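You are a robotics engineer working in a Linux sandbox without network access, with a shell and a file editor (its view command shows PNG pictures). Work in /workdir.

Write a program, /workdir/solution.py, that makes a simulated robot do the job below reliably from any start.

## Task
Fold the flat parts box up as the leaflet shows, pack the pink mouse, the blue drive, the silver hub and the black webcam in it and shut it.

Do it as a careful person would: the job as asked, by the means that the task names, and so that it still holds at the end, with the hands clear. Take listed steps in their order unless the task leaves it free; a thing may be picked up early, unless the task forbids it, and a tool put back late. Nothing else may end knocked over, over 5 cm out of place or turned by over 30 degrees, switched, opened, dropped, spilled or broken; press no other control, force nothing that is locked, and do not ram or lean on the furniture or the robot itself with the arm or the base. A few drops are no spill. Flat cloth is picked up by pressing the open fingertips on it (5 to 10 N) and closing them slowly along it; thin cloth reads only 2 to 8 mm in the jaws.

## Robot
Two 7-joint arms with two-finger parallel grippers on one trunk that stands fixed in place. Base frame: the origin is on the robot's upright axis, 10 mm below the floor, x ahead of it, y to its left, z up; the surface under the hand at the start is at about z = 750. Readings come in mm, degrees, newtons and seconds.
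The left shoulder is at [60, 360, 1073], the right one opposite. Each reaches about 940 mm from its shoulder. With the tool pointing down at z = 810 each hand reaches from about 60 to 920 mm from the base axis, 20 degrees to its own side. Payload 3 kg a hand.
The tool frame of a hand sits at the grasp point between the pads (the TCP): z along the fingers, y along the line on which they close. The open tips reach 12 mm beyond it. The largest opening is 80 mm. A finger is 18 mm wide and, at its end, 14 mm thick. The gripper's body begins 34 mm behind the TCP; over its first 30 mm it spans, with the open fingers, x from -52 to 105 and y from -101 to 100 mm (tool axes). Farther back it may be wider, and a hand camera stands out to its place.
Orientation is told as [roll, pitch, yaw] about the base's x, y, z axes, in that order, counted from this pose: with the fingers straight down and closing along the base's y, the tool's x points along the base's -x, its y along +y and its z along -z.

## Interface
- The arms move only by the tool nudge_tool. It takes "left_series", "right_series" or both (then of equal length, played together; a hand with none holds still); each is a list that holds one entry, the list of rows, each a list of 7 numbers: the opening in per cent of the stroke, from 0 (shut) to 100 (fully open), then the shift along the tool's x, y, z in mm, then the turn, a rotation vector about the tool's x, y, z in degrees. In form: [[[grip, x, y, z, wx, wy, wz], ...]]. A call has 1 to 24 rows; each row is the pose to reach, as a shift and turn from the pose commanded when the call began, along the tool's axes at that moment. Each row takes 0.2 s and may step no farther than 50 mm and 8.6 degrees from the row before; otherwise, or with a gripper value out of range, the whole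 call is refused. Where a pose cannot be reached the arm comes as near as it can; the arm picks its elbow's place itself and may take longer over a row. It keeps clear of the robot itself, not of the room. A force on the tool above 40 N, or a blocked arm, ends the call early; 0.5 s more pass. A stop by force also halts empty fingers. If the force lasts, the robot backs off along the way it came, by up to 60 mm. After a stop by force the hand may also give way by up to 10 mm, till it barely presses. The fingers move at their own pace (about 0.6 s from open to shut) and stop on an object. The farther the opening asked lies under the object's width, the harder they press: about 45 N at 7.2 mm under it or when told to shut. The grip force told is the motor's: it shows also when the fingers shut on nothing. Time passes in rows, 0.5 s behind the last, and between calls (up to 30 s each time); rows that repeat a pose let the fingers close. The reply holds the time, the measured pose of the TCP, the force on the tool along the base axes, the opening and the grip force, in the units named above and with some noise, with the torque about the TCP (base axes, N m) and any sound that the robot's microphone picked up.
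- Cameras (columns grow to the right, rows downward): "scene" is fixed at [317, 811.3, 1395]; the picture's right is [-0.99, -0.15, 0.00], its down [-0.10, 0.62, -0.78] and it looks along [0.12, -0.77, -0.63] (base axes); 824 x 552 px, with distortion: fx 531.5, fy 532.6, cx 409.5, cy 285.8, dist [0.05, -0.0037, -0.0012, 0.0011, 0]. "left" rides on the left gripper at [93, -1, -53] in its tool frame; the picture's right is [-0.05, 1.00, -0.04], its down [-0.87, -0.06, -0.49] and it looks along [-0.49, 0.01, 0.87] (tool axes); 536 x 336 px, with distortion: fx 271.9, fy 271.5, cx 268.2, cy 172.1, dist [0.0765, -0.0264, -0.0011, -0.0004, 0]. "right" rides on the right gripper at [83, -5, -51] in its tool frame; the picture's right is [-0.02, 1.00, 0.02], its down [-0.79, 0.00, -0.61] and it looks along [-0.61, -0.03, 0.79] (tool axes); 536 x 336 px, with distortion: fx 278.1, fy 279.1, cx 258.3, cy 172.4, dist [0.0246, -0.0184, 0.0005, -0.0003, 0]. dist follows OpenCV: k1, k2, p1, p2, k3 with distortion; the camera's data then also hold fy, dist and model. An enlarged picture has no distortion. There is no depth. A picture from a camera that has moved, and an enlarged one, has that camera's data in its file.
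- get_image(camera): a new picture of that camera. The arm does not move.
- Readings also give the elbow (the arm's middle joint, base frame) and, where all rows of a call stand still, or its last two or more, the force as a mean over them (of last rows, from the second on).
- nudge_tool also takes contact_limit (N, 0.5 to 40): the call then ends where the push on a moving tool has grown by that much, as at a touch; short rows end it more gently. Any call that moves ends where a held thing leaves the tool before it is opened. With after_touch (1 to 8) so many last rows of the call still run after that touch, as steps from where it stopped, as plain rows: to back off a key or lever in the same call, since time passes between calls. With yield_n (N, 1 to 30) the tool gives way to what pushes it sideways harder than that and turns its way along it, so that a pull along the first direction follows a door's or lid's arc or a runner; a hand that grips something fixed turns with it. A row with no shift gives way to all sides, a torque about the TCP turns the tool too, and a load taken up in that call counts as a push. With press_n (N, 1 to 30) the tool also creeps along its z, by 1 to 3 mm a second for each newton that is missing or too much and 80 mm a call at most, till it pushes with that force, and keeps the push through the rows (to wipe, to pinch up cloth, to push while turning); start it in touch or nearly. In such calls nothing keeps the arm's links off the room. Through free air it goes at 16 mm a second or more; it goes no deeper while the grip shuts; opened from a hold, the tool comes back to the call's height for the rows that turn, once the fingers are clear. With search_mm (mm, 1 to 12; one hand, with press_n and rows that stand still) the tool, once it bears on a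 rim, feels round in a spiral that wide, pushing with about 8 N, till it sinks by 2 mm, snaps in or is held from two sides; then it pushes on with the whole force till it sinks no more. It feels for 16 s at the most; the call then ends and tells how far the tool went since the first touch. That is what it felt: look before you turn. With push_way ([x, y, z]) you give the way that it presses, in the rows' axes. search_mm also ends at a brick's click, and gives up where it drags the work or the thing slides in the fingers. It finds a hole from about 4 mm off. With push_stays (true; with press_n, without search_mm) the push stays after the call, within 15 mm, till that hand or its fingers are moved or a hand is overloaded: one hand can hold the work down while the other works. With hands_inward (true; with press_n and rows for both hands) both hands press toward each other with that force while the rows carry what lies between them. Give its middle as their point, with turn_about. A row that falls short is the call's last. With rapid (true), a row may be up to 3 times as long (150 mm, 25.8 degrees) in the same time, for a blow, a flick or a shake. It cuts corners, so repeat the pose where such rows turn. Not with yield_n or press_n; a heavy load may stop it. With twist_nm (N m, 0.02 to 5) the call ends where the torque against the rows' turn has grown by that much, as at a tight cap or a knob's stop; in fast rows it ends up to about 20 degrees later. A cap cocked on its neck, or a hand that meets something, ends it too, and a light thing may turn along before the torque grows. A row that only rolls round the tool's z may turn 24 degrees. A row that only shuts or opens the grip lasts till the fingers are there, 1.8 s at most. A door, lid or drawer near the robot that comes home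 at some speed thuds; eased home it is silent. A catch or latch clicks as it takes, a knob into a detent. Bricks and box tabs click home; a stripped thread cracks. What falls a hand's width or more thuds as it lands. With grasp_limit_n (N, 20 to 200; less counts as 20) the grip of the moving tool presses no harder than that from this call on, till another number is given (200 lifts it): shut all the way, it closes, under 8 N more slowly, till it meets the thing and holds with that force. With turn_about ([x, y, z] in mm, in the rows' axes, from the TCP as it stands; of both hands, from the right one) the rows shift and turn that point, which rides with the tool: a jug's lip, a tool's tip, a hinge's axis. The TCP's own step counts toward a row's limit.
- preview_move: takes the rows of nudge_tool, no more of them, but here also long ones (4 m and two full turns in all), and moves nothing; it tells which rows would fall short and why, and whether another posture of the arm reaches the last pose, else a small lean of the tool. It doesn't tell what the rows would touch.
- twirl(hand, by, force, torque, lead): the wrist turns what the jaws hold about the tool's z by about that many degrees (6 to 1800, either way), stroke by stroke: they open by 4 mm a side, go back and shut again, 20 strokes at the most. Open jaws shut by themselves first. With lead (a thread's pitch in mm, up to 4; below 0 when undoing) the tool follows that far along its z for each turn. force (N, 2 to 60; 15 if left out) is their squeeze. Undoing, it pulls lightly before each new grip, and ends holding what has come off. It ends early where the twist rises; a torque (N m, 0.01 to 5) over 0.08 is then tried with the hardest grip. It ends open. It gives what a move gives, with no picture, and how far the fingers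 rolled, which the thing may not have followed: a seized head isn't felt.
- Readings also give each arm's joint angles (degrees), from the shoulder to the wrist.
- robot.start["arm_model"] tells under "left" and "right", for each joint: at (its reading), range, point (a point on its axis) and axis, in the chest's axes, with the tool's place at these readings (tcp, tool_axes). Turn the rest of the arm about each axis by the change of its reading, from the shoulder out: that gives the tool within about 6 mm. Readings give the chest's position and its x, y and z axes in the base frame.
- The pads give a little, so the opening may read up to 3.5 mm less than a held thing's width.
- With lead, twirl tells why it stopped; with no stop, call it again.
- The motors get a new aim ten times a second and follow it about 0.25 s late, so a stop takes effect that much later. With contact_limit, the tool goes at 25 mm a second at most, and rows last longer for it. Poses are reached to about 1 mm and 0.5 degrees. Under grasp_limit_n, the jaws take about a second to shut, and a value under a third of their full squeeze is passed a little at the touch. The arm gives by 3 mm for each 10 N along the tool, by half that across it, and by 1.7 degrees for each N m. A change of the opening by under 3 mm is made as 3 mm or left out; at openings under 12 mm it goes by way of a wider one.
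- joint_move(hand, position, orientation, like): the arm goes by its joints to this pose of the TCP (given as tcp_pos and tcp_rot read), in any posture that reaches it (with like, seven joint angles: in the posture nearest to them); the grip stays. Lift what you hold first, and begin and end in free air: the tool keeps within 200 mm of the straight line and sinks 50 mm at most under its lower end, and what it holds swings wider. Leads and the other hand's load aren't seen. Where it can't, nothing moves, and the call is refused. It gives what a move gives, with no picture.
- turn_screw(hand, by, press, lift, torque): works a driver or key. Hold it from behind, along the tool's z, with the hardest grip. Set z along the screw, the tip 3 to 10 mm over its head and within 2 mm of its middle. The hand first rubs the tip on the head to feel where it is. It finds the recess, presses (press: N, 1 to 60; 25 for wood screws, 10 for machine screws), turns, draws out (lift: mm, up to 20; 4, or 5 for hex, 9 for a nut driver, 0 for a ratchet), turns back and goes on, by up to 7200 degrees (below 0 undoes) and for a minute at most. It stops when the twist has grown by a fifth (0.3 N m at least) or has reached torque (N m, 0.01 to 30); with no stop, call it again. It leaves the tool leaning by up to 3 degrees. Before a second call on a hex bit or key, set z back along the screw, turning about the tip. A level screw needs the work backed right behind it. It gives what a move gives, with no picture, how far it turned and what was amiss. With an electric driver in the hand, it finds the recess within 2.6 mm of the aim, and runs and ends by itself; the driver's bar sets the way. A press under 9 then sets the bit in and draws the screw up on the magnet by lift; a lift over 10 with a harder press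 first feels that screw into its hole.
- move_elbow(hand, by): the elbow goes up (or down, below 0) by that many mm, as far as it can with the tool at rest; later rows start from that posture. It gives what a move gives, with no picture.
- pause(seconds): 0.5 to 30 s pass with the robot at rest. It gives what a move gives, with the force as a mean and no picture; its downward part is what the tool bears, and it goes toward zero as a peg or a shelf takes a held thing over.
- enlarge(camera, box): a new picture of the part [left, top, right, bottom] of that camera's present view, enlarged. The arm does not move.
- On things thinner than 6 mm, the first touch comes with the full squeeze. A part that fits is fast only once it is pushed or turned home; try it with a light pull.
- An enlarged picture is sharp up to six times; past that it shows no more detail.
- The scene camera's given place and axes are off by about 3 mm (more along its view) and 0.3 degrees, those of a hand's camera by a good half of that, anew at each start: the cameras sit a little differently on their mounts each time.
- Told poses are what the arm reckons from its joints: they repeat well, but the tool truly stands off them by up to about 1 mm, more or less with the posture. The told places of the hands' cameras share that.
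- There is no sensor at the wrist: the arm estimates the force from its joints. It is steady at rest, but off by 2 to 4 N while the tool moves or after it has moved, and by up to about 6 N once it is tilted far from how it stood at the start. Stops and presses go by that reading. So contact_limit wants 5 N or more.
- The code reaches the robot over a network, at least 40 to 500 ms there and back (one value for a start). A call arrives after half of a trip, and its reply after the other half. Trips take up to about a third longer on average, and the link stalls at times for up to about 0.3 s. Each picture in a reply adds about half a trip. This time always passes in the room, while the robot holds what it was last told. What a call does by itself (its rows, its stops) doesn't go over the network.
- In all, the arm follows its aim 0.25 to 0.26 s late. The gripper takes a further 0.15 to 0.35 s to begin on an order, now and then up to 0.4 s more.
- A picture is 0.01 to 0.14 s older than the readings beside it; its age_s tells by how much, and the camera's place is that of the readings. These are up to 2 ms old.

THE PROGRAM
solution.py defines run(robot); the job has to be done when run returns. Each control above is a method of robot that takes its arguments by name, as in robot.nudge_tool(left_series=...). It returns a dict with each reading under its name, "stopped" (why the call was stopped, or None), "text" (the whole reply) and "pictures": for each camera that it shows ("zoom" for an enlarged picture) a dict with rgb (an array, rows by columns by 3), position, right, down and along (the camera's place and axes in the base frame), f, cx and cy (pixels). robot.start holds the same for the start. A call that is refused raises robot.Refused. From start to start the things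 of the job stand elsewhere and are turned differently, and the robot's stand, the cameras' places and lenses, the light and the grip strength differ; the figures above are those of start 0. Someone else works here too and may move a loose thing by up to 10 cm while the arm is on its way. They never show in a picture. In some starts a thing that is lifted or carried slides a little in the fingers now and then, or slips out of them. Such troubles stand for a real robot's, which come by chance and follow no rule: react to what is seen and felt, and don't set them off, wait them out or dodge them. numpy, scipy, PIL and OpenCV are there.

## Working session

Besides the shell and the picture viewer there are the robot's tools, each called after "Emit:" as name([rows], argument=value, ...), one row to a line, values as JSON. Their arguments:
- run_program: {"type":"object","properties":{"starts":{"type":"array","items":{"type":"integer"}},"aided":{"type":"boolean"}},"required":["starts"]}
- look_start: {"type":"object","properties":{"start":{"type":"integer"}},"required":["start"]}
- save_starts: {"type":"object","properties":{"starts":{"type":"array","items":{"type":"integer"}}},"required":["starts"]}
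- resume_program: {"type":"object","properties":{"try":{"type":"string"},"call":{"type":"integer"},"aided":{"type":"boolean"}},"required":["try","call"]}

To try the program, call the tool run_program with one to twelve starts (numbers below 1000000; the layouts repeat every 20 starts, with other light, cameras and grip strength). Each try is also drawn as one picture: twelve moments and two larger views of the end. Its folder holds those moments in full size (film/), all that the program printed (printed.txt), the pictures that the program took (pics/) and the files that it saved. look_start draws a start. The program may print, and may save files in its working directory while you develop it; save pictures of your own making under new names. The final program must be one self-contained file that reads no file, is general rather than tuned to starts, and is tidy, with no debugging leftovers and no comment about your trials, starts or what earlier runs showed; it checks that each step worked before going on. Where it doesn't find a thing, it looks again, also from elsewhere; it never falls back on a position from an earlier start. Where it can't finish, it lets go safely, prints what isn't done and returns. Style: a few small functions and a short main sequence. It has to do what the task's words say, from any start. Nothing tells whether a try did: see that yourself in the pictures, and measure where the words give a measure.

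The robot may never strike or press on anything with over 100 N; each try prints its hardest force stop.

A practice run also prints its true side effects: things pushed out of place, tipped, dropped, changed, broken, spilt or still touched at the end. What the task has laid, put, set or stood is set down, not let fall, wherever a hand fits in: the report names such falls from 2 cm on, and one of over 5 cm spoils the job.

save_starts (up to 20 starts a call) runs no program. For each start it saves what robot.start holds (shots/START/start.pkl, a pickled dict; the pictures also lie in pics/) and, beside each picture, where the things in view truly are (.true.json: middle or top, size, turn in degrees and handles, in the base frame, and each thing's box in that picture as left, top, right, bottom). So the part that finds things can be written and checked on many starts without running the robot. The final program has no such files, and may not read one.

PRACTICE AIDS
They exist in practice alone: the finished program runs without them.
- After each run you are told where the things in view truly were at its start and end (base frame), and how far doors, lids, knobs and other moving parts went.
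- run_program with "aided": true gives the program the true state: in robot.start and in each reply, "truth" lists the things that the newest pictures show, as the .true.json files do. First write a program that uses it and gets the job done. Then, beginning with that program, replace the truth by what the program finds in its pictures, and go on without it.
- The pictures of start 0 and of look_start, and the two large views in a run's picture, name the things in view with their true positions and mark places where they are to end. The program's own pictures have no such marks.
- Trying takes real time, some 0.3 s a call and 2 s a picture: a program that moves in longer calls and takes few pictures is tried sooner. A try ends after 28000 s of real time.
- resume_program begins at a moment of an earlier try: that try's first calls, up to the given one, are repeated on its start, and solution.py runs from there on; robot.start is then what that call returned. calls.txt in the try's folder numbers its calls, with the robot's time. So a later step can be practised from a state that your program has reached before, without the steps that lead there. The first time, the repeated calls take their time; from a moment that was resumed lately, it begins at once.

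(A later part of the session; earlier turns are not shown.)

```bash
cd /workdir; cat src/40*.py src/50*.py
```

```text
# ---------------------------------------------------------------- keeping clear

LEAFLET_HALF, LEAFLET_HEIGHT, LEAFLET_SLOPE = 210.0, 265.0, 62.0
ARM_MARGIN, LEAFLET_MARGIN, AMPLE = 22.0, 6.0, 20.0
VIEW_HEIGHT = 230.0
SWIVELS = vec(0, -30, 30, -55, 55)

# A way to do something: poses to go through, the card's edges at each of them (or at all of
# them), and what else tells this way from the others.
Way = namedtuple("Way", "arm poses card how", defaults=(None, None))


class Cell:
    """The two arms and what is known about the table."""

    def __init__(self, robot):
        self.robot, self.reply = robot, robot.start
        self.box = Frame((0, 0, 745))             # the plain table frame until the box is found
        self.angles = dict.fromkeys(PANELS, 0.0)  # how far each panel is folded
        self.leaflet = Frame((1e4, 0, 0))         # the middle of its foot, with x pointing into it
        self.things = {}                          # frames of the loose things
        self.table = None                         # on its near edge, with x pointing into it
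        self.arms = self.left, self.right = Arm(self, "left"), Arm(self, "right")

    def other(self, arm):
        return self.right if arm is self.left else self.left


def leaflet_distance(cell, points):
    x, y, z = np.moveaxis(cell.leaflet.to_local(points), -1, 0)
    cos, sin, _ = heading(LEAFLET_SLOPE)
    face = np.maximum.reduce([z * cos - x * sin, z - LEAFLET_HEIGHT, -x])
    beside = np.abs(y) - LEAFLET_HALF
    return np.where(beside > 0, np.hypot(np.maximum(face, 0), beside), face)


def room(cell, arm, q, others):
    """For rows of joint angles, the mm to spare from the leaflet, the table, the arm's own
    foot and the other arm in those postures."""
    (centres, radii), (theirs, their_radii) = arm.balls(q), cell.other(arm).balls(others)
    apart = np.min([(cdist(centres.reshape(-1, 3), balls) - their_radii).min(1) for balls in theirs], 0)
    spare = [leaflet_distance(cell, centres) - radii - LEAFLET_MARGIN,
             2 * (centres[:, 3:22, 2] - radii[3:22] - cell.box.origin[2]),
             apart.reshape(len(centres), -1) - radii - ARM_MARGIN]
    spare += [norm(centres[:, 15:] - centres[:, [k]]) - radii[15:] - radii[k] - 10 for k in range(5)]
    return np.min([part.min(1) for part in spare], 0)


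def travel(cell, arm, pose, swivel=0.0):
    """Take the hand through free air to the pose, by a detour if the direct way is tight."""
    start, end = arm.joints(), arm.solve([pose], swivel)[0][0]
    lowest = cell.box.origin[2] + min(arm.aim.p[2], pose.p[2]) - 12

    def spare_along(a, b):
        t = np.linspace(0, 1, 13)[:, None, None]
        path = (a * (1 - t) + b * t).reshape(-1, 7)
        return np.minimum(room(cell, arm, path, cell.other(arm).joints()),
                          2 * (arm.links(path)[2][:, 2] - lowest)).reshape(13, -1)

    direct = spare_along(start, end)
    enough = min(direct[0, 0], direct[-1, 0], AMPLE) - 3
    if direct.min() < enough:
        detours = [Pose(p + vec(dx, -arm.sign * dy, dz) @ cell.box.R, cell.box.R.T @ R, pose.gap)
                   for p, R in product((arm.aim.p, pose.p), arm.links(np.linspace(start, end, 5))[3])
                   for dx, dy, dz in product((-80, 0, 80), (0, 70, 160), (20, 110))]
        via, spare = arm.solve(detours)
        spare = np.min([spare_along(start, via).min(0), spare_along(via, end).min(0), 3 * spare], 0)
        best = np.argmax(np.minimum(spare, enough) - (norm(via - start) + norm(via - end)) / 200)
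        if max(spare[best], direct.min()) < min(enough, -8):
            raise Trouble(f"the {arm.name} arm has no clear way")
        if spare[best] > direct.min():
            arm.jump(detours[best], via[best])
    arm.jump(pose, end)


def safe_height(cell):
    """The height at which the fingertips pass over the card and see it well."""
    return standing_edges(cell.angles)[:, 2].max(initial=70) + 40


def rise(cell, arm, height=None):
    """Lift the fingertips straight up to a safe height."""
    missing = (height or safe_height(cell)) - tip_of(arm.measured())[2]
    if missing > 3:
        arm.back_off(UP * missing)


def let_go(cell, arm):
    if arm.aim.gap < 32:
        arm.grip(max(32, arm.measured().gap + 8))
    while arm.read("grip_force") > 2 and arm.aim.gap < OPEN:
        arm.grip(min(arm.aim.gap + 12, OPEN))
    rise(cell, arm)


def withdraw(cell):
    """Open and lift both hands, whatever they were doing."""
    for arm in cell.arms[::-1]:
        with suppress(Trouble):
            let_go(cell, arm)


def described(step, *arguments):
    return ": ".join([step.__name__.replace("_", " "), *arguments])


def attempt(cell, step, *arguments, tries=5):
    """Do the step; where it goes wrong, take the hands off and begin it again."""
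    for remaining in reversed(range(tries)):
        try:
            return step(cell, *arguments)
        except Trouble as trouble:
            print(f"{described(step, *arguments)} failed: {trouble}")
            withdraw(cell)
            if not remaining:
                raise


def overhead(cell, arm, x, y, height):
    """The pose over a place in the base frame, with the camera looking away from the robot."""
    return tips(cell.box.to_local((x, y, cell.box.origin[2] + height)), tool(180 - cell.box.yaw),
                arm.aim.gap)


def parking(cell, arm):
    return overhead(cell, arm, 440, -arm.sign * 520, 280)


def stand_by(cell, arm):
    """Take the arm to its own side, out of the other one's way."""
    if norm(parking(cell, arm).p - arm.aim.p) > 30:
        rise(cell, arm)
        travel(cell, arm, parking(cell, arm))


def hovering(cell, pose):
    return shifted(pose, UP * max(0, safe_height(cell) - tip_of(pose)[2]))


def upright(pose, height=0):
    """The pose with the fingers straight down over the same point, at least that high."""
    x, y, z = tip_of(pose)
    return tips(vec(x, y, max(z, height)), tool(azimuth(pose.R[:, 0])), pose.gap)


def rate(cell, way, alone, things, helper):
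    """How well the arm goes that way (-inf: not at all), with the best swivel of its elbow and
    the pose to begin from."""
    arm, other, above = way.arm, cell.other(way.arm), hovering(cell, way.poses[0])
    others = other.solve([parking(cell, other)])[0] if alone else other.joints()
    path = [upright(above, VIEW_HEIGHT), upright(above)] * alone + [above, *way.poses]
    q, spare = arm.solve(path * len(SWIVELS), np.repeat(SWIVELS, len(path)))
    spare = np.minimum(room(cell, arm, q, others), 3 * (spare - 2)).reshape(len(SWIVELS), -1).min(1)
    q = q.reshape(len(SWIVELS), -1, 7)
    spare = np.minimum(spare.clip(max=AMPLE), 85 - np.abs(np.diff(q, axis=1)).max((1, 2)))
    cards = way.card or [standing_edges(cell.angles)]
    for k in np.flatnonzero(spare > -8):
        spare[k] = min(spare[k], 4 * min(map(arm.clearance, way.poses, q[k, -len(way.poses):],
                                             cycle(cards), cycle([things]))))
    scores = np.where(spare > -8, spare - np.abs(SWIVELS) / 12, -np.inf)
    if helper:
        scores += room(cell, arm, q[:, -1], other.solve(helper)[0]).clip(max=5)
    return scores.max(), SWIVELS[np.argmax(scores)], path[0]


def reach(cell, ways, alone=True, touching=None, helper=()):
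    """Choose one of the ways, of equal ones the first, and take its hand over its first pose.
    Unless the other hand is needed where it is, that one makes room. Helper tells poses that
    the other hand is to take while this one stays at the way's end."""
    things = cell.box.to_local(thing_points(cell, but=touching))
    if touching:
        walls = (standing_edges(cell.angles) + square_grid(4, 8)[:, :, None]).reshape(-1, 3)
        things = np.vstack([things, walls, walls * (1, 1, 0.25)])
    scores, swivels, begins = zip(*[rate(cell, way, alone, things, helper) for way in ways])
    best = int(np.argmax(scores - np.linspace(0, 8, len(ways))))
    if scores[best] == -np.inf:
        raise Trouble("no hand finds room")
    arm = ways[best].arm
    if alone:
        stand_by(cell, cell.other(arm))
    rise(cell, arm)
    travel(cell, arm, begins[best], swivels[best])
    return ways[best]


def descend(cell, arm, pose, **options):
    """Come down to the pose from over it, with the fingers set before."""
    arm.move(hovering(cell, pose))
    arm.grip(pose.gap)
    arm.move(shifted(pose, UP * 25), step=20, **options)
    arm.move(pose, step=8, **options)


# ---------------------------------------------------------------- looking

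LOOKOUTS = [(350, -200), (350, 200), (560, -150), (560, 200), (400, -20), (420, -380)]
LOOKOUT_HEIGHT = 330
LEAFLET_DRAWINGS = [  # its brown drawings, as (along the foot, up the slope)
    [(156, 45), (104, 89), (44, 60), (98, 17)], [(-75, 80), (-128, 80), (-128, 17), (-75, 17)],
    [(-106, 135), (-147, 170), (-198, 147), (-157, 114)]]


def lookouts(cell):
    """Pictures of the table from one place after another."""
    for x, y in LOOKOUTS:
        arm = cell.left if y > 0 else cell.right
        reach(cell, [Way(arm, [overhead(cell, arm, x, y, LOOKOUT_HEIGHT)])])
        yield View(arm)


def find_outlines(name, views, outlines, guess, swing):
    """Look for the outlines in more and more of the views."""
    seen = [next(views)]
    for view in views:
        seen.append(view)
        frame, share = locate(seen, outlines, guess, 260, swing)
        if share > 0.5:
            return frame
    raise Trouble(f"the {name} is nowhere to be seen")


def find_box(cell, views):
    guess = Frame((540, 150, cell.box.origin[2]))
    cell.box = find_outlines("box", views, faces(cell.angles), guess, 90)


def find_leaflet(cell, views):
    cos, sin, _ = heading(LEAFLET_SLOPE)
    drawings = [vec(*[(up * cos, y, up * sin) for y, up in corners]) for corners in LEAFLET_DRAWINGS]
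    cell.leaflet = find_outlines("leaflet", views, drawings, Frame((780, 100, cell.box.origin[2])), 40)


def find_thing(cell, name, views):
    for view in views:
        score, frame = spot(view, name, vec(580, 0, cell.box.origin[2]), 420)
        if score > LIKE_ENOUGH and leaflet_distance(cell, frame.origin + UP * 20) > 0:
            cell.things[name] = frame
            return
    raise Trouble(f"the {name} is nowhere to be seen")


def track(cell, name, views):
    """Find the thing again in the views; failing that, from elsewhere. Tells whether they show it."""
    last = cell.things[name]
    for view in views:
        score, frame = spot(view, name, last.origin, 120)
        if score > LIKE_ENOUGH:
            cell.things[name] = Frame(frame.origin, last.yaw + half_turns_off(frame.yaw - last.yaw))
            return True
    find_thing(cell, name, lookouts(cell))
    return False


def find_table_edge(cell, views):
    """The line on the robot's side of the box that has table on one side and not on the other."""
    def tints(view, points):
        return np.dstack([view.sample(np.where(view.seen, part, np.nan), points, np.nan)
                          for part in view.tint]) / (0.25, 0.06, 0.06)

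    def scores(yaw):
        lines = middles[:, None] + np.outer(np.arange(-450, 450, 8), heading(yaw + 90))
        for view in views:
            inner, outer = (np.mean([tints(view, lines + side * by * heading(yaw)) for by in (4, 8)], 0)
                            for side in (1, -1))
            telling = (norm(inner) < 1.3) & (outer[..., 1:].sum(2) < 4)
            yield np.where(telling, np.clip(norm(inner - outer) - 0.4, 0, 0.6), 0).sum(1)

    middles = cell.box.origin - np.outer(np.arange(80, cell.box.origin[0] - 230, 4), X)
    yaws = np.arange(-24, 25)
    k, n = np.unravel_index(np.argmax([sum(scores(yaw)) for yaw in yaws]), (len(yaws), len(middles)))
    cell.table = Frame(middles[n], yaws[k])


def feel_table(cell):
    """Find the table's height by touching the blank."""
    arm, (near,), *_ = reach(cell, [Way(cell.left, [tips(UP * 24, tool(camera), 40)])
                                    for camera in (90, 180)])
    arm.move(near, step=20)
    arm.lower(-14, step=1.7)
    arm.press(-UP, 9, settle=15)
    if arm.force()[2] < 5:
        raise Trouble("the table is not to be felt")
    cell.box = cell.box.moved(0, 0, 0, tip_of(arm.measured())[2] - CARD)


def views_of_blank(cell):
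    for arm, middle, cameras in ((cell.left, (0, 60, 230), (0, 90, 180, -90)),
                                 (cell.right, (0, -20, 230), (180, -90, 0))):
        for camera in cameras:
            with suppress(Trouble):
                reach(cell, [Way(arm, [tips(middle + back * heading(camera), tool(camera), OPEN)])
                             for back in (80, 0)])
                yield View(arm)


def survey(cell):
    """Find the blank, the leaflet and the things."""
    for arm in cell.arms:
        rise(cell, arm, LOOKOUT_HEIGHT)
    views = iter(tee(lookouts(cell), 5 + len(THINGS)))
    find_box(cell, next(views))
    find_leaflet(cell, next(views))
    feel_table(cell)
    find_box(cell, next(views))
    find_leaflet(cell, next(views))
    around = [*islice(next(views), 2), *views_of_blank(cell)]
    calibrate(cell, around)
    find_table_edge(cell, around)
    for name in THINGS:
        find_thing(cell, name, next(views))


def views_over(cell, way):
    """Pictures from high over the way's first pose, where the hand is, and from nearer to it."""
    high = View(way.arm)
    way.arm.move(upright(hovering(cell, way.poses[0])), settle=1)
    return [View(way.arm), high]


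def look(cell, views, *loose):
    """Find the box again in the views, with its crease angles; failing that, from elsewhere.
    Tells whether it is about where it was expected."""
    expected = cell.box
    frame, angles, share = match_box(views, expected, cell.angles, loose)
    if share < 0.55:
        find_box(cell, lookouts(cell))
        return False
    cell.box, cell.angles = frame, angles
    return expected.distance(frame, 150) < 20


def approach(cell, ways, *loose, helper=()):
    """Like reach, with a look at the box from over the first pose."""
    for _ in range(4):
        way = reach(cell, ways, helper=helper)
        if look(cell, views_over(cell, way), *loose):
            return way
    raise Trouble("the box is not where it seemed")


def confirm(cell, arm, name, least):
    """See that the panel stays folded by at least that angle."""
    panel = PANELS[name]
    middle = folded(name, cell.angles).mean(0) * (1, 1, 0) + UP * safe_height(cell)
    ways = [Way(hand, [tips(middle, tool(panel.outward + by), OPEN)])
            for hand, by in product((arm, cell.other(arm)), (90, -90))]
    approach(cell, ways, name)
    if cell.angles[name] < least:
        raise Trouble(f"the {name} springs back")
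```

```bash
cd /workdir; cat src/60*.py src/62*.py
```

```text
# ---------------------------------------------------------------- creasing a flat panel

ROLL, LEVEL, FLAT = 26.0, -2.0, 9.5  # the hand's greatest and least roll; a panel's least angle
GRIP_STEP, ANCHOR_FORCE = 3.1, 25.0
# Where along its crease a panel may be pinched, how far it is bent, and how far it is to stay so.
Pinch = namedtuple("Pinch", "stations bend least")
PINCHES = {"right side": Pinch((0, 30, -30), 135, 60), "flap": Pinch((0,), 116, 50),
           "right wing": Pinch((215,), 165, 82), "left wing": Pinch((215,), 165, 82)}


def sprung(angle):
    """About where a crease comes to rest after it was bent to that angle."""
    return 0.59 * (angle - 12)


class Crease:
    """Poses of a hand that folds a panel: one fingertip, the anchor, stands on the card inside
    the crease and the hand rolls about it, while the other finger takes the panel's edge along."""

    def __init__(self, name, station, flip, angle):
        panel, self.bend = PANELS[name], PINCHES[name].bend
        self.outward, self.flip, self.out = panel.outward, flip, heading(panel.outward)
        self.width = np.max(np.array(panel.outline) @ self.out[:2]) - panel.hinge
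        reach, self.edge_height, _ = heading(angle) * self.width
        self.inset = min(FINGER + OPEN - reach - 4, 1.25 * self.width + angle / 8)
        self.wide = self.inset - FINGER + reach + 4
        self.anchor = self.out * (panel.hinge - self.inset) + np.abs(self.out[[1, 0, 2]]) * station

    def pose(self, roll, gap, height=1):
        cos, sin, _ = heading(roll) * (FINGER + gap / 2)
        R = tool(self.outward + self.flip, -roll, self.outward)
        return tips(self.anchor + self.out * cos + UP * (height + sin), R, gap)

    def edge_gap(self, roll, on_pad):
        """The opening that reaches the panel's edge, which lies that high on the pad."""
        cos, sin, _ = heading(roll + LEVEL) * self.inset
        return cos + np.sqrt(max(self.width ** 2 - (sin + on_pad) ** 2, 200)) - FINGER

    def last_gap(self):
        """The opening at which the rolled hand has bent the panel far enough."""
        cos, sin, _ = heading(self.bend)
        return (self.inset * sin + CARD / 2 * (1 + cos)) / heading(self.bend - ROLL - LEVEL)[1] - FINGER


def draw_off_leaflet(cell):
    """Slide the flat blank under two fingertips till a hand fits between it and the leaflet."""
    lacking = 13 - leaflet_distance(cell, cell.box.to_base((212, 0, 46)))
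    if lacking > 0:
        arm, (near,), *_ = reach(cell, [Way(cell.left, [tips(vec(0, 50, 3), tool(180), OPEN)])])
        descend(cell, arm, near)
        arm.drag(-1.3 * lacking * X)
        cell.box = Frame(cell.box.to_base(-1.3 * lacking * X), cell.box.yaw)
        rise(cell, arm)


def anchored(arm, crease, poses, force, rows=2):
    """Go through the poses, a few at a time, with the anchor pressed down. The box frame is eased
    sideways so that the table's friction takes a share of the pinch."""
    for first in range(0, len(poses), rows):
        arm.press(-UP, force, *poses[first:first + rows], push_stays=True, grasp_limit_n=20)
        box, excess = arm.cell.box, arm.force() * (1, 1, 0) - crease.out * force / 5
        arm.cell.box = Frame(box.to_base(excess / 12), box.yaw)


def roll_edge(arm, crease, first_roll, last_roll):
    """Set the anchor down, pinch the panel's edge and roll it up. A finger that slides on the
    table under load would jam, so it is brought to a flat panel's edge beforehand."""
    if first_roll == LEVEL:
        arm.move(*[crease.pose(LEVEL, crease.wide - by, CARD) for by in (0, 7)], step=2, settle=2)
        first_force, touch, squeeze = ANCHOR_FORCE, 8, 5
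    else:
        arm.move(crease.pose(first_roll, crease.wide), step=3)
        first_force, touch, squeeze = 13, 3, 3
    anchored(arm, crease, [arm.aim] * 5, first_force, 5)
    arm.aim = crease.pose(first_roll, arm.aim.gap)
    for gap in arm.aim.gap - GRIP_STEP * np.arange(1, 5):
        anchored(arm, crease, [crease.pose(first_roll, gap + 2)._replace(gap=gap)] * 2, first_force)
        if arm.read("grip_force") > touch:
            break
    anchored(arm, crease, [arm.aim] * 3, ANCHOR_FORCE, 3)
    on_pad = max(0, crease.edge_height - CARD - (crease.wide + 9) * heading(first_roll)[1])
    rolls = [first_roll, *np.arange(last_roll, first_roll + 1, -2.5)[::-1]]
    for start, *onward in (rolls[:3], rolls[2:]):  # the anchor may slip as it takes the whole load
        poses, aim, offset = [], arm.aim.gap, arm.measured().gap - crease.edge_gap(start, on_pad)
        for roll in onward:
            gap = max(crease.edge_gap(roll, on_pad) + offset, crease.last_gap() + squeeze + 1)
            aim -= GRIP_STEP * max(0, np.ceil((aim - gap + squeeze) / GRIP_STEP))
            poses.append(crease.pose(roll, gap)._replace(gap=aim))
        anchored(arm, crease, poses, ANCHOR_FORCE)


def lift_off(arm, crease, roll, gap):
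    """Open to that gap with the anchor down, so that the panel springs back, and lift the hand."""
    gaps = np.arange(gap, arm.measured().gap, -4)[::-1]
    anchored(arm, crease, [crease.pose(roll, wider) for wider in gaps], 12, 4)
    arm.back_off(16 * UP, step=6)
    arm.move(crease.pose(roll, OPEN, 18), step=6)


def bend_over(arm, crease):
    """Shut the rolled hand till the panel is bent far enough."""
    for gap in np.arange(0, arm.aim.gap - GRIP_STEP, GRIP_STEP)[::-1]:
        if arm.measured().gap < crease.last_gap() + 1.5:
            break
        anchored(arm, crease, [crease.pose(ROLL, gap + 2)._replace(gap=gap)] * 2, 16)


def pinch_panel(cell, name):
    """Raise a flat panel by one pinch, and bend it over once it is high enough. Tells whether it
    stood up already."""
    def ways():
        for station, flip in product(PINCHES[name].stations, (90, -90)):
            crease = Crease(name, station, flip, 0)
            poses = [crease.pose(LEVEL, crease.wide), crease.pose(ROLL, 40)]
            yield Way(cell.left, poses, [standing_edges({**cell.angles, name: 0, "back wall": 0})], (station, flip))

    arm, _, _, how = approach(cell, list(ways()), name)
    rest = cell.angles[name]
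    if rest > PINCHES[name].least:
        return True
    crease = Crease(name, *how, rest)
    first_roll = LEVEL if rest < FLAT else max((crease.edge_height - 18) / 1.55, 0.5)
    last_roll = 20 if rest < FLAT else ROLL
    descend(cell, arm, crease.pose(first_roll, crease.wide, 9))
    roll_edge(arm, crease, first_roll, last_roll)
    if rest > 28:
        bend_over(arm, crease)
    lift_off(arm, crease, last_roll, crease.edge_gap(last_roll, 0) + 6)
    cell.angles[name] = sprung(40 if rest < FLAT else crease.bend if rest > 28 else 70)
    return False


def crease_panel(cell, name):
    if not any(attempt(cell, pinch_panel, name) for _ in range(8)):
        raise Trouble(f"the {name} does not stay up")


# ---------------------------------------------------------------- making the tray

# For each work: a good x, y and yaw of the box, and places of a wrist (arm, x, y) with the least
# and the greatest distance that they may have from its shoulder.
WORK = {
    "tray": (vec(530, 150, -2), [("left", -140, 90, 230, 750), ("left", -330, -80, 200, 750),
                                 ("left", 100, -180, 300, 780), ("right", 150, -90, 300, 845),
                                 ("right", -250, -80, 200, 720)]),
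    "lid": (vec(540, 150, -14), [("left", -100, 215, 335, 750), ("left", 100, -170, 300, 760),
                                 ("left", 100, 215, 300, 760), ("right", 0, -70, 300, 750)]),
}


def sign_of(name):
    """1 for a panel on the right, -1 for one on the left."""
    return np.sign(PANELS[name].outline[0][0])


def tipped(name, angle):
    """The floor's frame when it is tipped up about that panel's crease."""
    panel = PANELS[name]
    frame = swung(heading(panel.outward) * panel.hinge + UP * CARD / 2, heading(panel.outward + 90), angle)
    return Frame(frame.origin + UP * angle / 27, R=frame.R)


def side_grip(name, y, camera, lean):
    """The pose that holds a side upright by its faces, leaning along it."""
    return tips(vec(PANELS[name].hinge * sign_of(name), y, 26), tool(camera, lean, 90), 0)


def over_wall(x, camera, y, z, lean, gap, side=None):
    """A pose at the front wall, leaning away from the box."""
    return tips(vec(x, y, z), tool(camera, lean, -90), gap, side)


def grip_card(arm, name):
    arm.grip(0, grasp_limit_n=FULL_GRIP)
    if arm.measured().gap < 1:
        raise Trouble(f"the {name} is not in the fingers")


def take_hold(cell, way, name):
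    """Grip the side or wall at the way's first pose. The hand rises with the edge of a side that
    its fingers bring upright."""
    grip, angles = way.poses[0], np.arange(min(cell.angles[name], 88), 90, 5)
    poses = [shifted(grip, WALL * (sin - 1) * UP)._replace(gap=2 * WALL * cos + 6)
             for cos, sin, _ in map(heading, angles)]
    descend(cell, way.arm, poses[0]._replace(gap=min(poses[0].gap + 26, OPEN)))
    way.arm.move(*poses, grip._replace(gap=9), settle=1)
    grip_card(way.arm, name)
    return way


def work_place(cell, work):
    """A place for the box that is on the table, clear of the rest, and in reach for that work."""
    box, outline, things = cell.box, edges(cell.angles, 25), thing_points(cell)[:, :2]
    support = vec((-128, -82, 0), (-128, 82, 0), (-80, 280, 0))
    elbow_room = along([(205, -130, 0), (205, 250, 0), (120, 340, 0)], 30)
    liked, needs = WORK[work]
    shoulders = vec(*[getattr(cell, need[0]).shoulder for need in needs])
    *wrists, nearest, farthest = vec(*[need[1:] for need in needs]).T

    def from_things(frame):
        return cdist(frame.to_base(outline)[:, :2], things).min()

    def cost(shift):
        frame = box.moved(*shift)
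        away = norm((frame.to_base(np.column_stack([*wrists, nearest * 0])) - shoulders)[:, :2])
        lacking = vec(-cell.table.to_local(frame.to_base(support))[:, 0].min(),
                      -leaflet_distance(cell, frame.to_base(elbow_room)).min(),
                      np.maximum(nearest - away, away - farthest).max(), 28 - from_things(frame),
                      8 - min(from_things(box.moved(*shift * t)) for t in (0.3, 0.65)))
        return (norm((vec(*frame.origin[:2], frame.yaw) - liked) * (1, 0.6, 4))
                + lacking.clip(0) @ (8, 8, 5, 12, 30))

    best = min(vec(*product(range(-120, 121, 20), range(-120, 161, 20), range(-66, 25, 6))), key=cost)
    return box.moved(*min(best + vec(*product((-7, 0, 7), (-7, 0, 7), (-2, 0, 2))), key=cost))


def place_box(cell, work):
    """Slide the box by its right side to where the hands can do that work."""
    goal, card, ways = work_place(cell, work), standing_edges(cell.angles), []
    stages = [Frame(cell.box.to_local(goal.origin) * t + UP * z, (goal.yaw - cell.box.yaw) * t)
              for t, z in ((0, 0), (0, 2), (0.33, 2), (0.67, 2), (1, 2), (1, 0))]
    for y, camera in product((45, 0), (90, -90)):
        grip = side_grip("right side", y, camera, 0)
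        ways.append(Way(cell.left, [stage.place(grip) for stage in stages],
                        [stage.to_base(card) for stage in stages]))
    arm, poses, *_ = take_hold(cell, approach(cell, ways), "right side")
    arm.move(*poses, step=12)
    cell.box = Frame(cell.box.to_base(stages[-1].origin), cell.box.yaw + stages[-1].yaw)
    let_go(cell, arm)


def lift_left_side(cell):
    """The left hand tips the blank up, so that the right one gets a finger under its left side."""
    def bending(slant, camera, angle, gap, by=(0, 0, 0)):
        R = turn(-Y, 90 - max(angle, 50)) @ tool(camera, slant, -90)
        edge = folded("left side", {"left side": angle}, [(-146.5, -58, 0 if gap else CARD / 2)])[0]
        return up.place(tips(edge + by + min(12 + angle / 8, 18) * R[:, 2], R, gap, 180))

    up = tipped("lid", 15)
    stages = [(0, 36, (-18, 0, -4)), (0, 36, (-2, 0, -2)), (15, 26), (30, 14),
              (45, 0), (60, 0), (80, 0), (100, 0), (80, 0), (60, 0)]
    ways = [Way(cell.right, [bending(*how, *stage) for stage in stages])
            for how in product((15, 27, 0), (-90, 90))]
    grips = [side_grip("right side", 55, *how) for how in product((90, -90), (10, 0, 20))]
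    holder, holds, *_ = take_hold(cell, approach(
        cell, [Way(cell.left, [grip, up.place(grip)]) for grip in grips],
        helper=[hovering(cell, pose) for pose in ways[0].poses]), "right side")
    holder.move(holds[1], step=12)
    arm, poses, *_ = reach(cell, ways, alone=False)
    descend(cell, arm, poses[0])
    arm.move(*poses[1:5], step=6, grasp_limit_n=FULL_GRIP)
    grip_card(arm, "left side")
    arm.move(*poses[5:], step=6)
    cell.angles["left side"] = sprung(100)
    arm.grip(36)
    arm.back_off(-35 * arm.aim.R[:, 2], 40 * UP)
    stand_by(cell, arm)
    holder.move(holds[0], step=12)
    let_go(cell, holder)
    confirm(cell, holder, "left side", 32)


def hold_side(cell, holder, helper, *loose):
    """Hold the side that leaves the other hand room for those poses."""
    side = "right side" if holder is cell.left else "left side"
    grips = [side_grip(side, *vec(48, camera, lean) * -holder.sign)
             for camera, lean in product((90, -90), (30, 15))]
    take_hold(cell, approach(cell, [Way(holder, [grip]) for grip in grips], *loose, helper=helper), side)


def flatten_side(cell, name):
    """Sweep the side over and press it down, so that it springs back to upright."""
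    def sweeping(camera, angle):
        edge = folded(name, {name: angle}, [(143 * sign, 45 * sign, 0)])[0]
        return tips(edge + 8 * sign * X, tool(camera), 24)

    sign = sign_of(name)
    holder, arm = cell.arms if sign < 0 else cell.arms[::-1]
    ways = [Way(arm, [sweeping(camera, angle) for angle in range(30, 141, 10)]) for camera in (180, 0)]
    hold_side(cell, holder, ways[0].poses[::3], name)
    poses, way = reach(cell, ways, alone=False).poses, vec(-0.37 * sign, 0, -0.93)
    descend(cell, arm, poses[0])
    arm.move(*poses, step=8)
    for _ in range(6):
        arm.press(way, 29, settle=9)
        if tip_of(arm.measured())[2] < 19.5:
            break
        arm.move(shifted(arm.aim, -6 * way), step=4)
    arm.back_off(-20 * way, -35 * way)
    cell.angles.update({ear: -35 for ear in PANELS if PANELS[ear].parent == name}, **{name: 90})
    withdraw(cell)
    confirm(cell, cell.left, name, 78)


def ways_to_sweep(cell, arm, name):
    """Ways to push an ear round. On the side that is not held, the hand turns with the ear and
    pushes it near the floor, or that side would give way."""
    def pushing(lean, camera, angle):
        spot = sign_of(name) * (124 if held else 111), -arm.sign * 116, -11 if camera % 180 else -8
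        R = tool(camera if held else camera + max(angle, 0), *lean)
        return tips(folded(name, {PANELS[name].parent: 90, name: angle}, [spot])[0], R, 0)

    held, away = sign_of(name) == arm.sign, -90 * arm.sign
    angles = np.linspace(min(cell.angles[name], 40) - 42, 172, 20)
    leans = (0, 0), (14, away), (20, away - 45), (20, away + 45), (25, 0)
    return [Way(arm, [pushing(*how, angle) for angle in (*angles, *angles[angles > 65][::-1])])
            for how in product(leans, (away, 180, 0) if held else (180, 0))]


def fold_ear(cell, name):
    """One hand holds the box, the other pushes the ear nearly onto its side: it springs back to square."""
    holder, arm = cell.arms if "front" in name else cell.arms[::-1]
    ways = ways_to_sweep(cell, arm, name)
    hold_side(cell, holder, ways[0].poses[::3], name)
    poses = reach(cell, ways, alone=False).poses
    descend(cell, arm, poses[0])
    arm.move(*poses, step=10)
    cell.angles[name] = 90
    withdraw(cell)
    confirm(cell, cell.left, name, 60)


def ways_to_tip(cell, name, y, leans, angles):
    """Ways to fold a wall that lies on the table by tipping the floor up, held by its right side."""
    for angle, lean, camera in product(angles, leans, (90, -90)):
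        grip, stages = side_grip("right side", y, camera, lean), np.linspace(0, angle, 8)
        yield Way(cell.left, [tipped(name, stage).place(grip) for stage in stages],
                  [tipped(name, stage).to_base(edges({**cell.angles, name: stage})) for stage in stages])


def raise_front_wall(cell):
    """The right hand keeps the wall on the table while the left one tips the floor up and back."""
    holds = [Way(cell.right, [over_wall(-14, -90, -118, 8, lean, 14)]) for lean in (23, 17, 12)]
    ways = list(ways_to_tip(cell, "front wall", 53, (32, 24), (57,)))
    left, poses, *_ = take_hold(cell, approach(cell, ways, helper=holds[0].poses), "right side")
    right, (hold,), *_ = reach(cell, holds, alone=False, helper=poses)
    descend(cell, right, hold)
    right.press(-UP, 14, settle=7, push_stays=True)
    left.move(*poses)
    right.back_off(vec(0, -20, 20), vec(0, -50, 70))
    left.move(*poses[::-1])
    cell.angles["front wall"] = sprung(57)
    withdraw(cell)
    confirm(cell, left, "front wall", 14)


def rolling(x, camera, rest):
    """Poses that push the front wall up with the back of one finger, bend the inner wall over
    the ears with it, and bring both fingers down astride the double wall."""
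    def pushing(wall, top, lean=25, gap=44):
        R, angles = tool(camera, lean, -90), {"front wall": wall, "wall top": top}
        edge, face = folded("inner wall", angles, [(x, -175, 0), (x, -165, 0)])
        return tips(edge + 10 * R[:, 2] if wall < 65 else face, R, gap + 2 * FINGER, 90)._replace(gap=gap)

    pushes = [pushing(*stage) for stage in (
        (rest, 0, 15, 16), (max(rest, 48), 0, 22, 30), (62, 2), (75, 4), (88, 10), (90, 35), (90, 60))]
    astride = [over_wall(x, camera, *stage) for stage in (
        (-89, 33, 25, 40, -90), (-85, 30, 15, 37, -90), (-84, 27, 0, 34, -90), (-68.5, 16, 0, 31))]
    return [shifted(pushes[0], -14 * Y), *pushes, *astride]


def rock_home(arm, x, camera):
    """Pinch the double wall and rock it, which draws the inner wall's tabs down into their slots."""
    arm.move(over_wall(x, camera, -70, 7, -10, 28), step=5)
    arm.move(over_wall(x, camera, -73, 7, -10, 0), step=4, settle=3)
    rocks = 0
    for lean in (-6, -2, 2, 6, *[0, -9] * 8):
        gap = arm.measured().gap
        arm.move(over_wall(x, camera, gap / 2 - 83, 8, lean, 0), step=4, settle=2)
        if rocks == 3:
            return
        rocks += lean == -9 and 2 * CARD < gap < 3.5 * CARD
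    raise Trouble("the inner wall does not go home")


def roll_front_wall(cell):
    """Roll the inner wall over the ears and lock it."""
    hold_side(cell, cell.left, rolling(12, 180, 30)[-3:], "front wall")
    card = [standing_edges({**cell.angles, "front wall": 0})]
    arm, poses, _, how = reach(cell, [Way(cell.right, rolling(*how, cell.angles["front wall"]), card, how)
                                      for how in product((12, -20), (180, 0))], alone=False)
    descend(cell, arm, poses[0])
    for pose in poses[1:]:
        arm.move(pose, step=5, grasp_limit_n=FULL_GRIP)
    let_go(cell, cell.left)
    stand_by(cell, cell.left)
    rock_home(arm, *how)
    cell.angles.update({"front wall": 90, "wall top": 90, "inner wall": 90})
    withdraw(cell)


def press_front_wall(cell):
    arm, (top,), *_ = approach(cell, [Way(cell.right, [tips(vec(0, -77, 50), tool(camera), OPEN)])
                                      for camera in (-90, 90)])
    descend(cell, arm, top)
    arm.move(shifted(top, -3 * UP), step=3)
    arm.press(-UP, 25, settle=12)
    rise(cell, arm)


def raise_back_wall(cell):
    """The lid's weight keeps the wall on the table while the tray is tipped up and back."""
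    ways = list(ways_to_tip(cell, "back wall", -20, (-28, -22), (90, 80)))
    arm, poses, *_ = take_hold(cell, approach(cell, ways), "right side")
    arm.move(*poses, *poses[::-1])
    cell.angles["back wall"] = 25
    let_go(cell, arm)
    confirm(cell, arm, "back wall", 12)


def lay_lid_down(cell):
    """Press the lid flat on the table while the tray is held."""
    holder, *_ = take_hold(cell, approach(
        cell, [Way(cell.right, [tips(vec(0, -78, 24), tool(camera), 0)]) for camera in (0, 180)], "back wall"), "front wall")
    points = [folded("lid", {"back wall": angle}, [(0, 215, 4)])[0]
              for angle in np.linspace(cell.angles["back wall"] + 8, 0, 6)]
    arm, poses, *_ = reach(cell, [Way(cell.left, [tips(point, tool(camera), 60) for point in points],
                                      [standing_edges({**cell.angles, "back wall": 0})])
                                  for camera in (90, -90)], alone=False)
    descend(cell, arm, poses[0])
    arm.move(*poses, step=10, settle=2)
    rise(cell, arm)
    cell.angles["back wall"] = 10
    let_go(cell, holder)
```

```bash
cd /workdir; cat src/80*.py src/90*.py; cat dev/hooks.py; cat dev/lg dev/mk.sh dev/rs dev/st
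```

```text
# ---------------------------------------------------------------- shutting

def behind_lid(wall, lid, y=215):
    """The pose of the left hand that pushes the lid at these crease angles."""
    R = tool(90, 20, 90)
    return tips(folded("lid", {"back wall": wall, "lid": lid}, [(0, y, -9)])[0] + 8 * R[:, 2], R, 70)


def before_box(y, z, lean=22):
    return tips(vec(0, y, z), tool(-90, lean, -90), OPEN)


def before_flap(lid, flap):
    """The pose of the right hand whose fingertips hold the flap at these crease angles."""
    _, y, z = folded("flap", {"back wall": 90, "lid": lid, "flap": flap}, [(0, 306, 0)])[0]
    return before_box(y - 8.3, z - 3.4)


def swing_lid_over(cell):
    """The right hand holds the box down while the left one pushes the lid half shut."""
    left, right = cell.arms
    approach(cell, [Way(right, [before_box(-71, 52, 30)])], "back wall", "lid", "flap")
    descend(cell, right, before_box(-71, 52, 30))
    right.press(-UP, 18, settle=8, push_stays=True)
    rest = cell.angles["back wall"], cell.angles["lid"]
    stages = [(*rest, 268), (50, 3, 268), (70, 6, 270), (89, 12, 270), (90, 30, 270), (90, 40, 249),
              (90, 48, 232), (90, 56, 215)]
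    poses = [behind_lid(*stage) for stage in stages if sum(stage[:2]) >= sum(rest)]
    poses.insert(0, shifted(poses[0], 40 * Y))
    reach(cell, [Way(left, poses, [standing_edges({})])], alone=False)
    descend(cell, left, poses[0])
    cell.angles.update({"back wall": sprung(90), "lid": sprung(40)})
    left.move(*poses[:-2], step=12)
    right.back_off(10 * UP, -40 * Y)
    left.move(*poses[-2:], step=8)


def tuck_flap(cell):
    """The right hand guides the flap in behind the front wall while the left one shuts the lid."""
    left, right = cell.arms
    right.move(before_box(-115, 150))
    right.move(*[before_flap(56, flap) for flap in range(0, 106, 15)], step=8)
    for lid in (60, 64, 68, 72, 76, 82):
        right.move(before_flap(min(lid, 74), 110), step=5)
        left.move(behind_lid(90, lid), step=5)
    right.back_off(-40 * Y)
    left.move(behind_lid(90, 88), step=4)
    left.press(-UP, 15, settle=9)
    rise(cell, left, VIEW_HEIGHT)
    cell.angles = dict.fromkeys(PANELS, 90.0)


def shut(cell):
    swing_lid_over(cell)
    tuck_flap(cell)
    confirm(cell, cell.left, "lid", 84)
    for arm in cell.arms:
        stand_by(cell, arm)


# ---------------------------------------------------------------- the job

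STEPS = [
    (survey,), (draw_off_leaflet,),
    (crease_panel, "right side"), (place_box, "tray"), (lift_left_side,),
    (flatten_side, "left side"), (flatten_side, "right side"),
    *[(fold_ear, f"{side} {end} ear") for end in ("front", "back") for side in ("left", "right")],
    (raise_front_wall,), (roll_front_wall,), (press_front_wall,),
    (place_box, "lid"), (raise_back_wall,), (lay_lid_down,),
    *[(crease_panel, name) for name in ("right wing", "left wing", "flap")], (raise_back_wall,),
    *[(pack, name) for name in THINGS],
    (shut,),
]


def run(robot):
    cell = Cell(robot)
    for done, step in enumerate(STEPS):
        try:
            attempt(cell, *step)
        except Trouble:
            print("Not done:", "; ".join(described(*left) for left in STEPS[done:]))
            return
    print("The box is folded, packed and shut.")


# ======== DEV HOOKS
import time, pickle, sys, base64, traceback
np.set_printoptions(precision=1, suppress=True, linewidth=200)
POSES = [[423.97, 130.31, 751.02, -8.95], [618.24, 71.6, 736.02, 11.14], [616.38, 100.02, 738.02, 20.69], [506.12, 78.28, 739.98, 25.6], [687.78, 200.65, 740.02, -8.08], [512.08, 244.99, 739.02, -12.55], [587.06, 217.77, 747.02, -11.31], [434.83, 171.62, 732.98, 5.88], [522.71, 68.17, 739.98, -1.97], [434.19, 261.43, 732.98, 20.97], [521.03, 247.81, 749.02, 30.6], [572.91, 190.04, 733.02, 10.08], [390.74, 218.93, 739.98, 2.77], [525.82, 209.43, 735.98, -0.24], [458.38, 160.1, 744.98, -7.91], [582.83, 199.81, 747.98, 55.73], [560.26, 221.81, 745.98, 35.67], [518.16, 16.38, 740.02, -22.67], [488.86, 289.36, 748.98, 3.17], [488.97, 233.15, 746.02, -5.04]]
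MODEL = {'left': {'at': [11.08, 16.79, 4.71, 109.25, -1.67, 54.0, 16.64], 'range': [[-164.0, 164.0], [-99.0, 99.0], [-164.0, 164.0], [6.0, 174.0], [-164.0, 164.0], [-33.0, 179.0], [-209.0, 119.0]], 'point': [[60.0, 360.0, 0.0], [60.0, 360.0, 0.0], [149.6, 342.4, 302.5], [225.5, 320.7, 278.8], [570.5, 220.5, 119.9], [570.5, 220.5, 119.9], [654.8, 195.3, 12.9]], 'axis': [[0.0, 0.0, -1.0], [0.1922, 0.9813, 0.0], [-0.2836, 0.0555, -0.9573], [0.2688, 0.9629, -0.0237], [-0.7755, 0.231, 0.5875], [0.2854, 0.9584, -0.0001], [-0.0002, 0.0002, 1.0]], 'slides': [False, False, False, False, False, False, False], 'tcp': [654.9, 195.3, -87.1], 'tool_axes': [[-1.0, -0.001, -0.0002], [-0.001, 1.0, -0.0002], [0.0002, -0.0002, -1.0]]}, 'right': {'at': [4.9, -21.08, 5.04, 151.6, 2.4, 49.42, 8.04], 'range': [[-164.0, 164.0], [-99.0, 99.0], [-164.0, 164.0], [6.0, 174.0], [-164.0, 164.0], [-33.0, 179.0], [-209.0, 119.0]], 'point': [[60.0, -360.0, 0.0], [60.0, -360.0, 0.0], [-53.2, -369.7, 294.9], [22.5, -355.9, 324.4], [363.9, -304.2, 137.3], [363.9, -304.2, 137.3], [451.1, -291.8, 30.3]], 'axis': [[0.0, 0.0, 1.0], [-0.0854, 0.9963, 0.0], [-0.3583, -0.0307, 0.9331], [-0.1668, 0.9855, -0.0316], [0.7521, 0.1064, -0.6504], [-0.1399, 0.9902, 0.0002], [0.0, 0.0002, -1.0]], 'slides': [False, False, False, False, False, False, False], 'tcp': [451.1, -291.8, -69.7], 'tool_axes': [[-1.0, -0.0001, 0.0], [-0.0001, 1.0, 0.0002], [0.0, 0.0002, -1.0]]}}
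DEV = {'T': {}, 'fresh': set(), 'n': 0, 'log': [], 'data': [], 'shown': {}, 'stops': [], 'states': {}, 'cheat': False, 'peak': {}, 'errs': []}
def short(n): return ''.join(w[0] for w in n.split())
def dlog(*a): DEV['log'].append(' '.join(map(str, a)))
class Spy:
    def __init__(s, robot):
        s.r = robot; s.Refused = robot.Refused; s.start = dict(robot.start); s.note(robot.start)
        if 'arm_model' not in s.start or len(s.start['pictures']) < 3:
            s.start = s.pause(seconds=0.5); s.start['arm_model'] = MODEL
            s.start['pictures'] = {c: s.get_image(camera=c)['pictures'][c] for c in ('left', 'right', 'scene')}
    def note(s, r):
        if r.get('truth'): DEV['fresh'] = set()
        for t in r.get('truth') or []:
            n = t['name'].replace('flat parts box ', '').replace('lid wing', 'wing').replace('lid flap', 'flap'); DEV['T'][n] = t; DEV['fresh'].add(n)
            if 'now' in t: DEV['peak'][n] = max(DEV['peak'].get(n, 0), t['now'])
        return r
    def __getattr__(s, k):
        def call(**kw):
            DEV['n'] += 1
            r = DEV['last'] = s.note(getattr(s.r, k)(**kw))
            cell = DEV.get('cell')
            if cell and k in ('nudge_tool', 'joint_move'):
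                f = sys._getframe(1)
                while f.f_code.co_name in ('move', 'press', 'grip', 'back_off', 'lower', 'anchored', 'jump', 'travel'): f = f.f_back
                arm = cell.left if 'left_series' in kw or kw.get('hand') == 'left' else cell.right
                cell.reply = r; m = arm.measured()
                dlog('#%d' % DEV['n'], f.f_code.co_name[:9], arm.name[0], '%.0f,%.0f,%.0f' % tuple(tip_of(m)), 'ln%.0f' % np.degrees(np.arccos(min(1, -m.R[2, 2]))), 'F%.0f,%.0f,%.0f' % tuple(arm.force()), 'g%.1f:%.0fN' % (m.gap, arm.read('grip_force')), state())
                for l in r['text'].split('\n'):
                    if l.startswith(('sound', 'stopped')) or 'out of reach' in l:
                        l = l.replace('the force on the tool passed its limit at ', '').split('(the readings')[0].split('; the comm')[0][:110]; dlog('   !!', l)
                        if f.f_code.co_name not in ('set_down', 'feel_table', 'bend_over') or 'limit' in r['text'] and 'passed its' in r['text']: DEV['stops'].append('#%d %s %s' % (DEV['n'], f.f_code.co_name[:9], l.split('): ')[-1][:40]))
            return r
        return call
def state(all=False):
    T = DEV['T']; b = T.get('flat parts box')
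    if not b: return ''
    B = DEV['cell'].box; d = B.to_local(b['centre']); a = (b['yaw'] - B.yaw + 180) % 360 - 180; out = []
    if norm(d[:2]) > 1.5 or abs(a) > 0.7: out.append(f"box{d[0]:+.0f},{d[1]:+.0f},{a:+.1f}")
    if b['tilt']: out.append(f"TILT{b['tilt']}")
    for n, t in sorted(T.items()):
        if 'now' in t and (all and abs(t['now']) > 2 or abs(t['now'] - DEV['shown'].get(n, 0)) > 1.5): out.append(f"{short(n)}={t['now']:.0f}"); DEV['shown'][n] = t['now']
    return ' '.join(out)
def true_box():
    b = DEV['T']['flat parts box']; return Frame((*b['centre'][:2], DEV['cell'].box.origin[2]), b['yaw'])
def true_angles(): return {n: t['now'] for n, t in DEV['T'].items() if 'now' in t}
_view_init = View.__init__
def view_init(self, arm):
    _view_init(self, arm); c = arm.cell; pic = dict(DEV['last']['pictures'][arm.name]); pic['rgb'] = cv2.imencode('.png', pic['rgb'])[1]
    f = sys._getframe(1); tag = f.f_code.co_name, DEV.get('step'), f.f_locals.get('loose') or f.f_locals.get('name')
    DEV['data'].append(dict(n=DEV['n'], tag=tag, arm=arm.name, pic=pic, reply={k: v for k, v in c.reply.items() if k not in ('pictures', 'truth', 'text')}, state=dump(c), T=dict(DEV['T']), fresh=set(DEV['fresh'])))
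View.__init__ = view_init
_look = look
def look(cell, views, *loose):
    for d in DEV['data'][-2:]: d['tag'] = 'look', DEV['step'], loose
    out = _look(cell, views, *loose)
    if DEV['T']:
        at = views[0].arm.aim.p * (1, 1, 0); t = true_box(); e = norm(t.to_base(at) - cell.box.to_base(at)); A = {n: a for n, a in true_angles().items() if n in DEV['fresh'] and n not in ('wall top', 'inner wall')}
        bad = [n for n in A if abs(cell.angles[n] - A[n]) > (5 if n in loose else 9)]
        DEV['errs'].append('%.0f' % e + ('' if out else '!') + ''.join('%s%+.0f' % (short(n), cell.angles[n] - A[n]) for n in bad) + (':%.0f' % A.get(loose[0], -1) if 'crease' in DEV['step'] else ''))
        if DEV['cheat']: cell.angles.update({n: A[n] for n in bad})
    elif loose or not out: DEV['errs'].append(' '.join('%s%.0f' % (short(n), cell.angles[n]) for n in loose) + ('' if out else '!'))
    dlog('#%d' % DEV['n'], 'LOOK', out, {short(n): round(float(cell.angles[n])) for n in loose}, state()); return out
_track = track
def track(cell, name, views):
    last = cell.things[name]; out = _track(cell, name, views); t = DEV['T'].get(name); f = cell.things[name]
    e = short(name) + ('' if out else '!') + ('>%.0f' % last.distance(f, 0) if last.distance(f, 0) > 6 else '')
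    if t and name in DEV['fresh']: e += '(%.0f,%.0f,%.0f)' % (*f.to_local(t['centre'])[:2], half_turns_off(t['yaw'] - f.yaw))
    DEV['errs'].append(e); return out
_print = print
def print(*a, **k):
    if sys._getframe(1).f_code.co_name == 'attempt': dlog('RETRY', *a); DEV['stops'].append('R' if 'stopped' in a[0] else 'R(%s)' % a[0].split('failed: ', 1)[1][-32:])
    else: _print(*a, **k)
_reach = reach
def reach(cell, ways, alone=True, touching=None, helper=()):
    try:
        way = _reach(cell, ways, alone, touching, helper); dlog('   way', [w is way for w in ways].index(True), 'of', len(ways)); return way
    except Trouble as e:
        if 'room' in str(e): why(cell, ways[:6], alone, touching)
        raise
def why(cell, ways, alone=True, touching=None):
    things = cell.box.to_local(thing_points(cell, but=touching)); none = np.zeros((0, 3))
    for way in ways:
        arm, poses = way[:2]; o = cell.other(arm); others = o.solve([parking(cell, o)])[0]
        h = hovering(cell, poses[0]); path = [upright(h, VIEW_HEIGHT) if alone else h, h] + poses; out = []; cards = way.card or [standing_edges(cell.angles)]
        for sw in SWIVELS[:3]:
            q, sp = arm.solve(path, sw); k = np.argmin(sp); low, high = arm.model['range'].T
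            r0, r1 = room(cell, arm, q, others), room(cell, arm, q, others if alone else o.joints())
            c = np.array(list(map(arm.clearance, poses, q[2:], cycle(cards), cycle([none])))); t = min(map(arm.clearance, poses, q[2:], cycle([none]), cycle([things])))
            out.append('j%d@%d:%.0f rm@%d:%.0f ot@%d:%.0f cd@%d:%.0f' % (1 + np.argmin(np.minimum(q[k] - np.maximum(low, (-180, -180, -180, 35, -180, -180, -360)), high - q[k])), k, sp[k], r0.argmin(), r0.min(), r1.argmin(), r1.min(), c.argmin() + 2, min(c.min(), 99)))
        dlog('  why', arm.name[0], ' | '.join(out), 'dq%.0f th%.0f' % (np.abs(np.diff(q, axis=0)).max(), min(t, 99)))
def dump(c):
    fr = lambda f: f and (f.origin.tolist(), float(f.yaw))
    return dict(table=fr(c.table), box=fr(c.box), leaflet=fr(c.leaflet), angles={k: float(v) for k, v in c.angles.items()}, things={k: fr(f) for k, f in c.things.items()}, arms=[(a.mount.tolist(), None if a.white is None else a.white.tolist(), float(a.commanded.gap)) for a in c.arms])
def restore(c, s):
    c.box, c.leaflet, c.angles, c.things = Frame(*s['box']), s['leaflet'] and Frame(*s['leaflet']), dict(s['angles']), {k: Frame(*f) for k, f in s['things'].items()}
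    c.table = s.get('table') and Frame(*s['table'])
    for a, (m, w, g) in zip(c.arms, s['arms']): a.mount, a.white, a.commanded = np.array(m), w and np.array(w), a.commanded._replace(gap=g)
def begin(robot, s=None):
    if s: DEV['n'] = s['n']; DEV['T'].update(s.get('T', {}))
    cell = Cell(Spy(robot)); DEV['cell'] = cell
    if s: restore(cell, s)
    return cell
def snap(cell, at=(0, -40, 30), half=190):
    c = cell.robot.start['pictures']['scene']; d = cell.box.to_base(at) - c['position']; z = d @ c['along']
    u, v, h = c['cx'] + c['f'] * (d @ c['right']) / z, c['cy'] + c['f'] * (d @ c['down']) / z, c['f'] * half / z
    H, W = c['rgb'].shape[:2]
    cell.robot.enlarge(camera='scene', box=[int(max(0, u - h)), int(max(0, v - .7 * h)), int(min(W - 1, u + h)), int(min(H - 1, v + .7 * h))])
def report(loud, *a):
    with open('summary.txt', 'a') as f: _print(*a, file=f)
    if loud: _print(' '.join(map(str, a)).replace('the force on the tool changed by as much', 'touch').replace('the held thing left the tool', 'slip')[:420])
def do(cell, step, *a):
    name = DEV['step'] = step.__name__[:12] + ''.join(' ' + short(x) for x in a[:1]); dlog('=====', name); n0 = DEV['n']; before = true_angles()
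    DEV['states'][n0] = dict(dump(cell), n=n0, T={k: {'now': v} for k, v in before.items()})
    try: attempt(cell, step, *a, tries=4); res = ''
    except BaseException as e:
        res = 'FAIL ' + (str(e)[:70] if isinstance(e, Trouble) else traceback.format_exc()[-500:]); dlog(res); raise
    finally:
        A = true_angles()
        report(bool(DEV['stops'] or res or name == 'shut'), f'@{n0}', name, *[f"{short(n)}={v:.0f}" for n, v in sorted(A.items()) if abs(v - before.get(n, 0)) > 3], 'e' + ','.join(DEV['errs']) if DEV['errs'] else '', *DEV['stops'], res); DEV['stops'] = []; DEV['errs'] = []
def finish(cell):
    DEV['states'][DEV['n']] = dict(dump(cell), n=DEV['n'], T={k: {'now': v} for k, v in true_angles().items()})
    open('log.txt', 'w').write('\n'.join(DEV['log']) + '\n'); pickle.dump((DEV['data'], DEV['states']), open('data.pkl', 'wb'))
def steps(robot, todo, s=None):
    cell = begin(robot, s)
    try:
        for step in todo: do(cell, *step)
    except Exception: pass
    print('@%d end' % DEV['n']); finish(cell); return cell
ALL = STEPS
#!/bin/bash
# lg run start from to
sed -n "/^#$3 /,/^#$4 /p" /workdir/runs/$(printf %03d $((10#$1)))_start$2/log.txt | grep -v "${5:-NOTHING}" | cut -c1-140
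#!/bin/bash
cat /workdir/src/*.py /workdir/dev/hooks.py - > /workdir/solution.py
#!/bin/bash
# rs run start call 'todo expr'
/workdir/dev/mk.sh <<F
S = $(/workdir/dev/st $1 $2 $3)
def run(robot): steps(robot, $4, S)
F
#!/usr/bin/env python3
"""st run start call: the saved state as a literal"""
import sys,pickle,json
r,s,n=sys.argv[1:4]; d=pickle.load(open(f'/workdir/runs/{int(r):03d}_start{s}/data.pkl','rb'))[1][int(n)]
print(repr(json.loads(json.dumps(d))))
```

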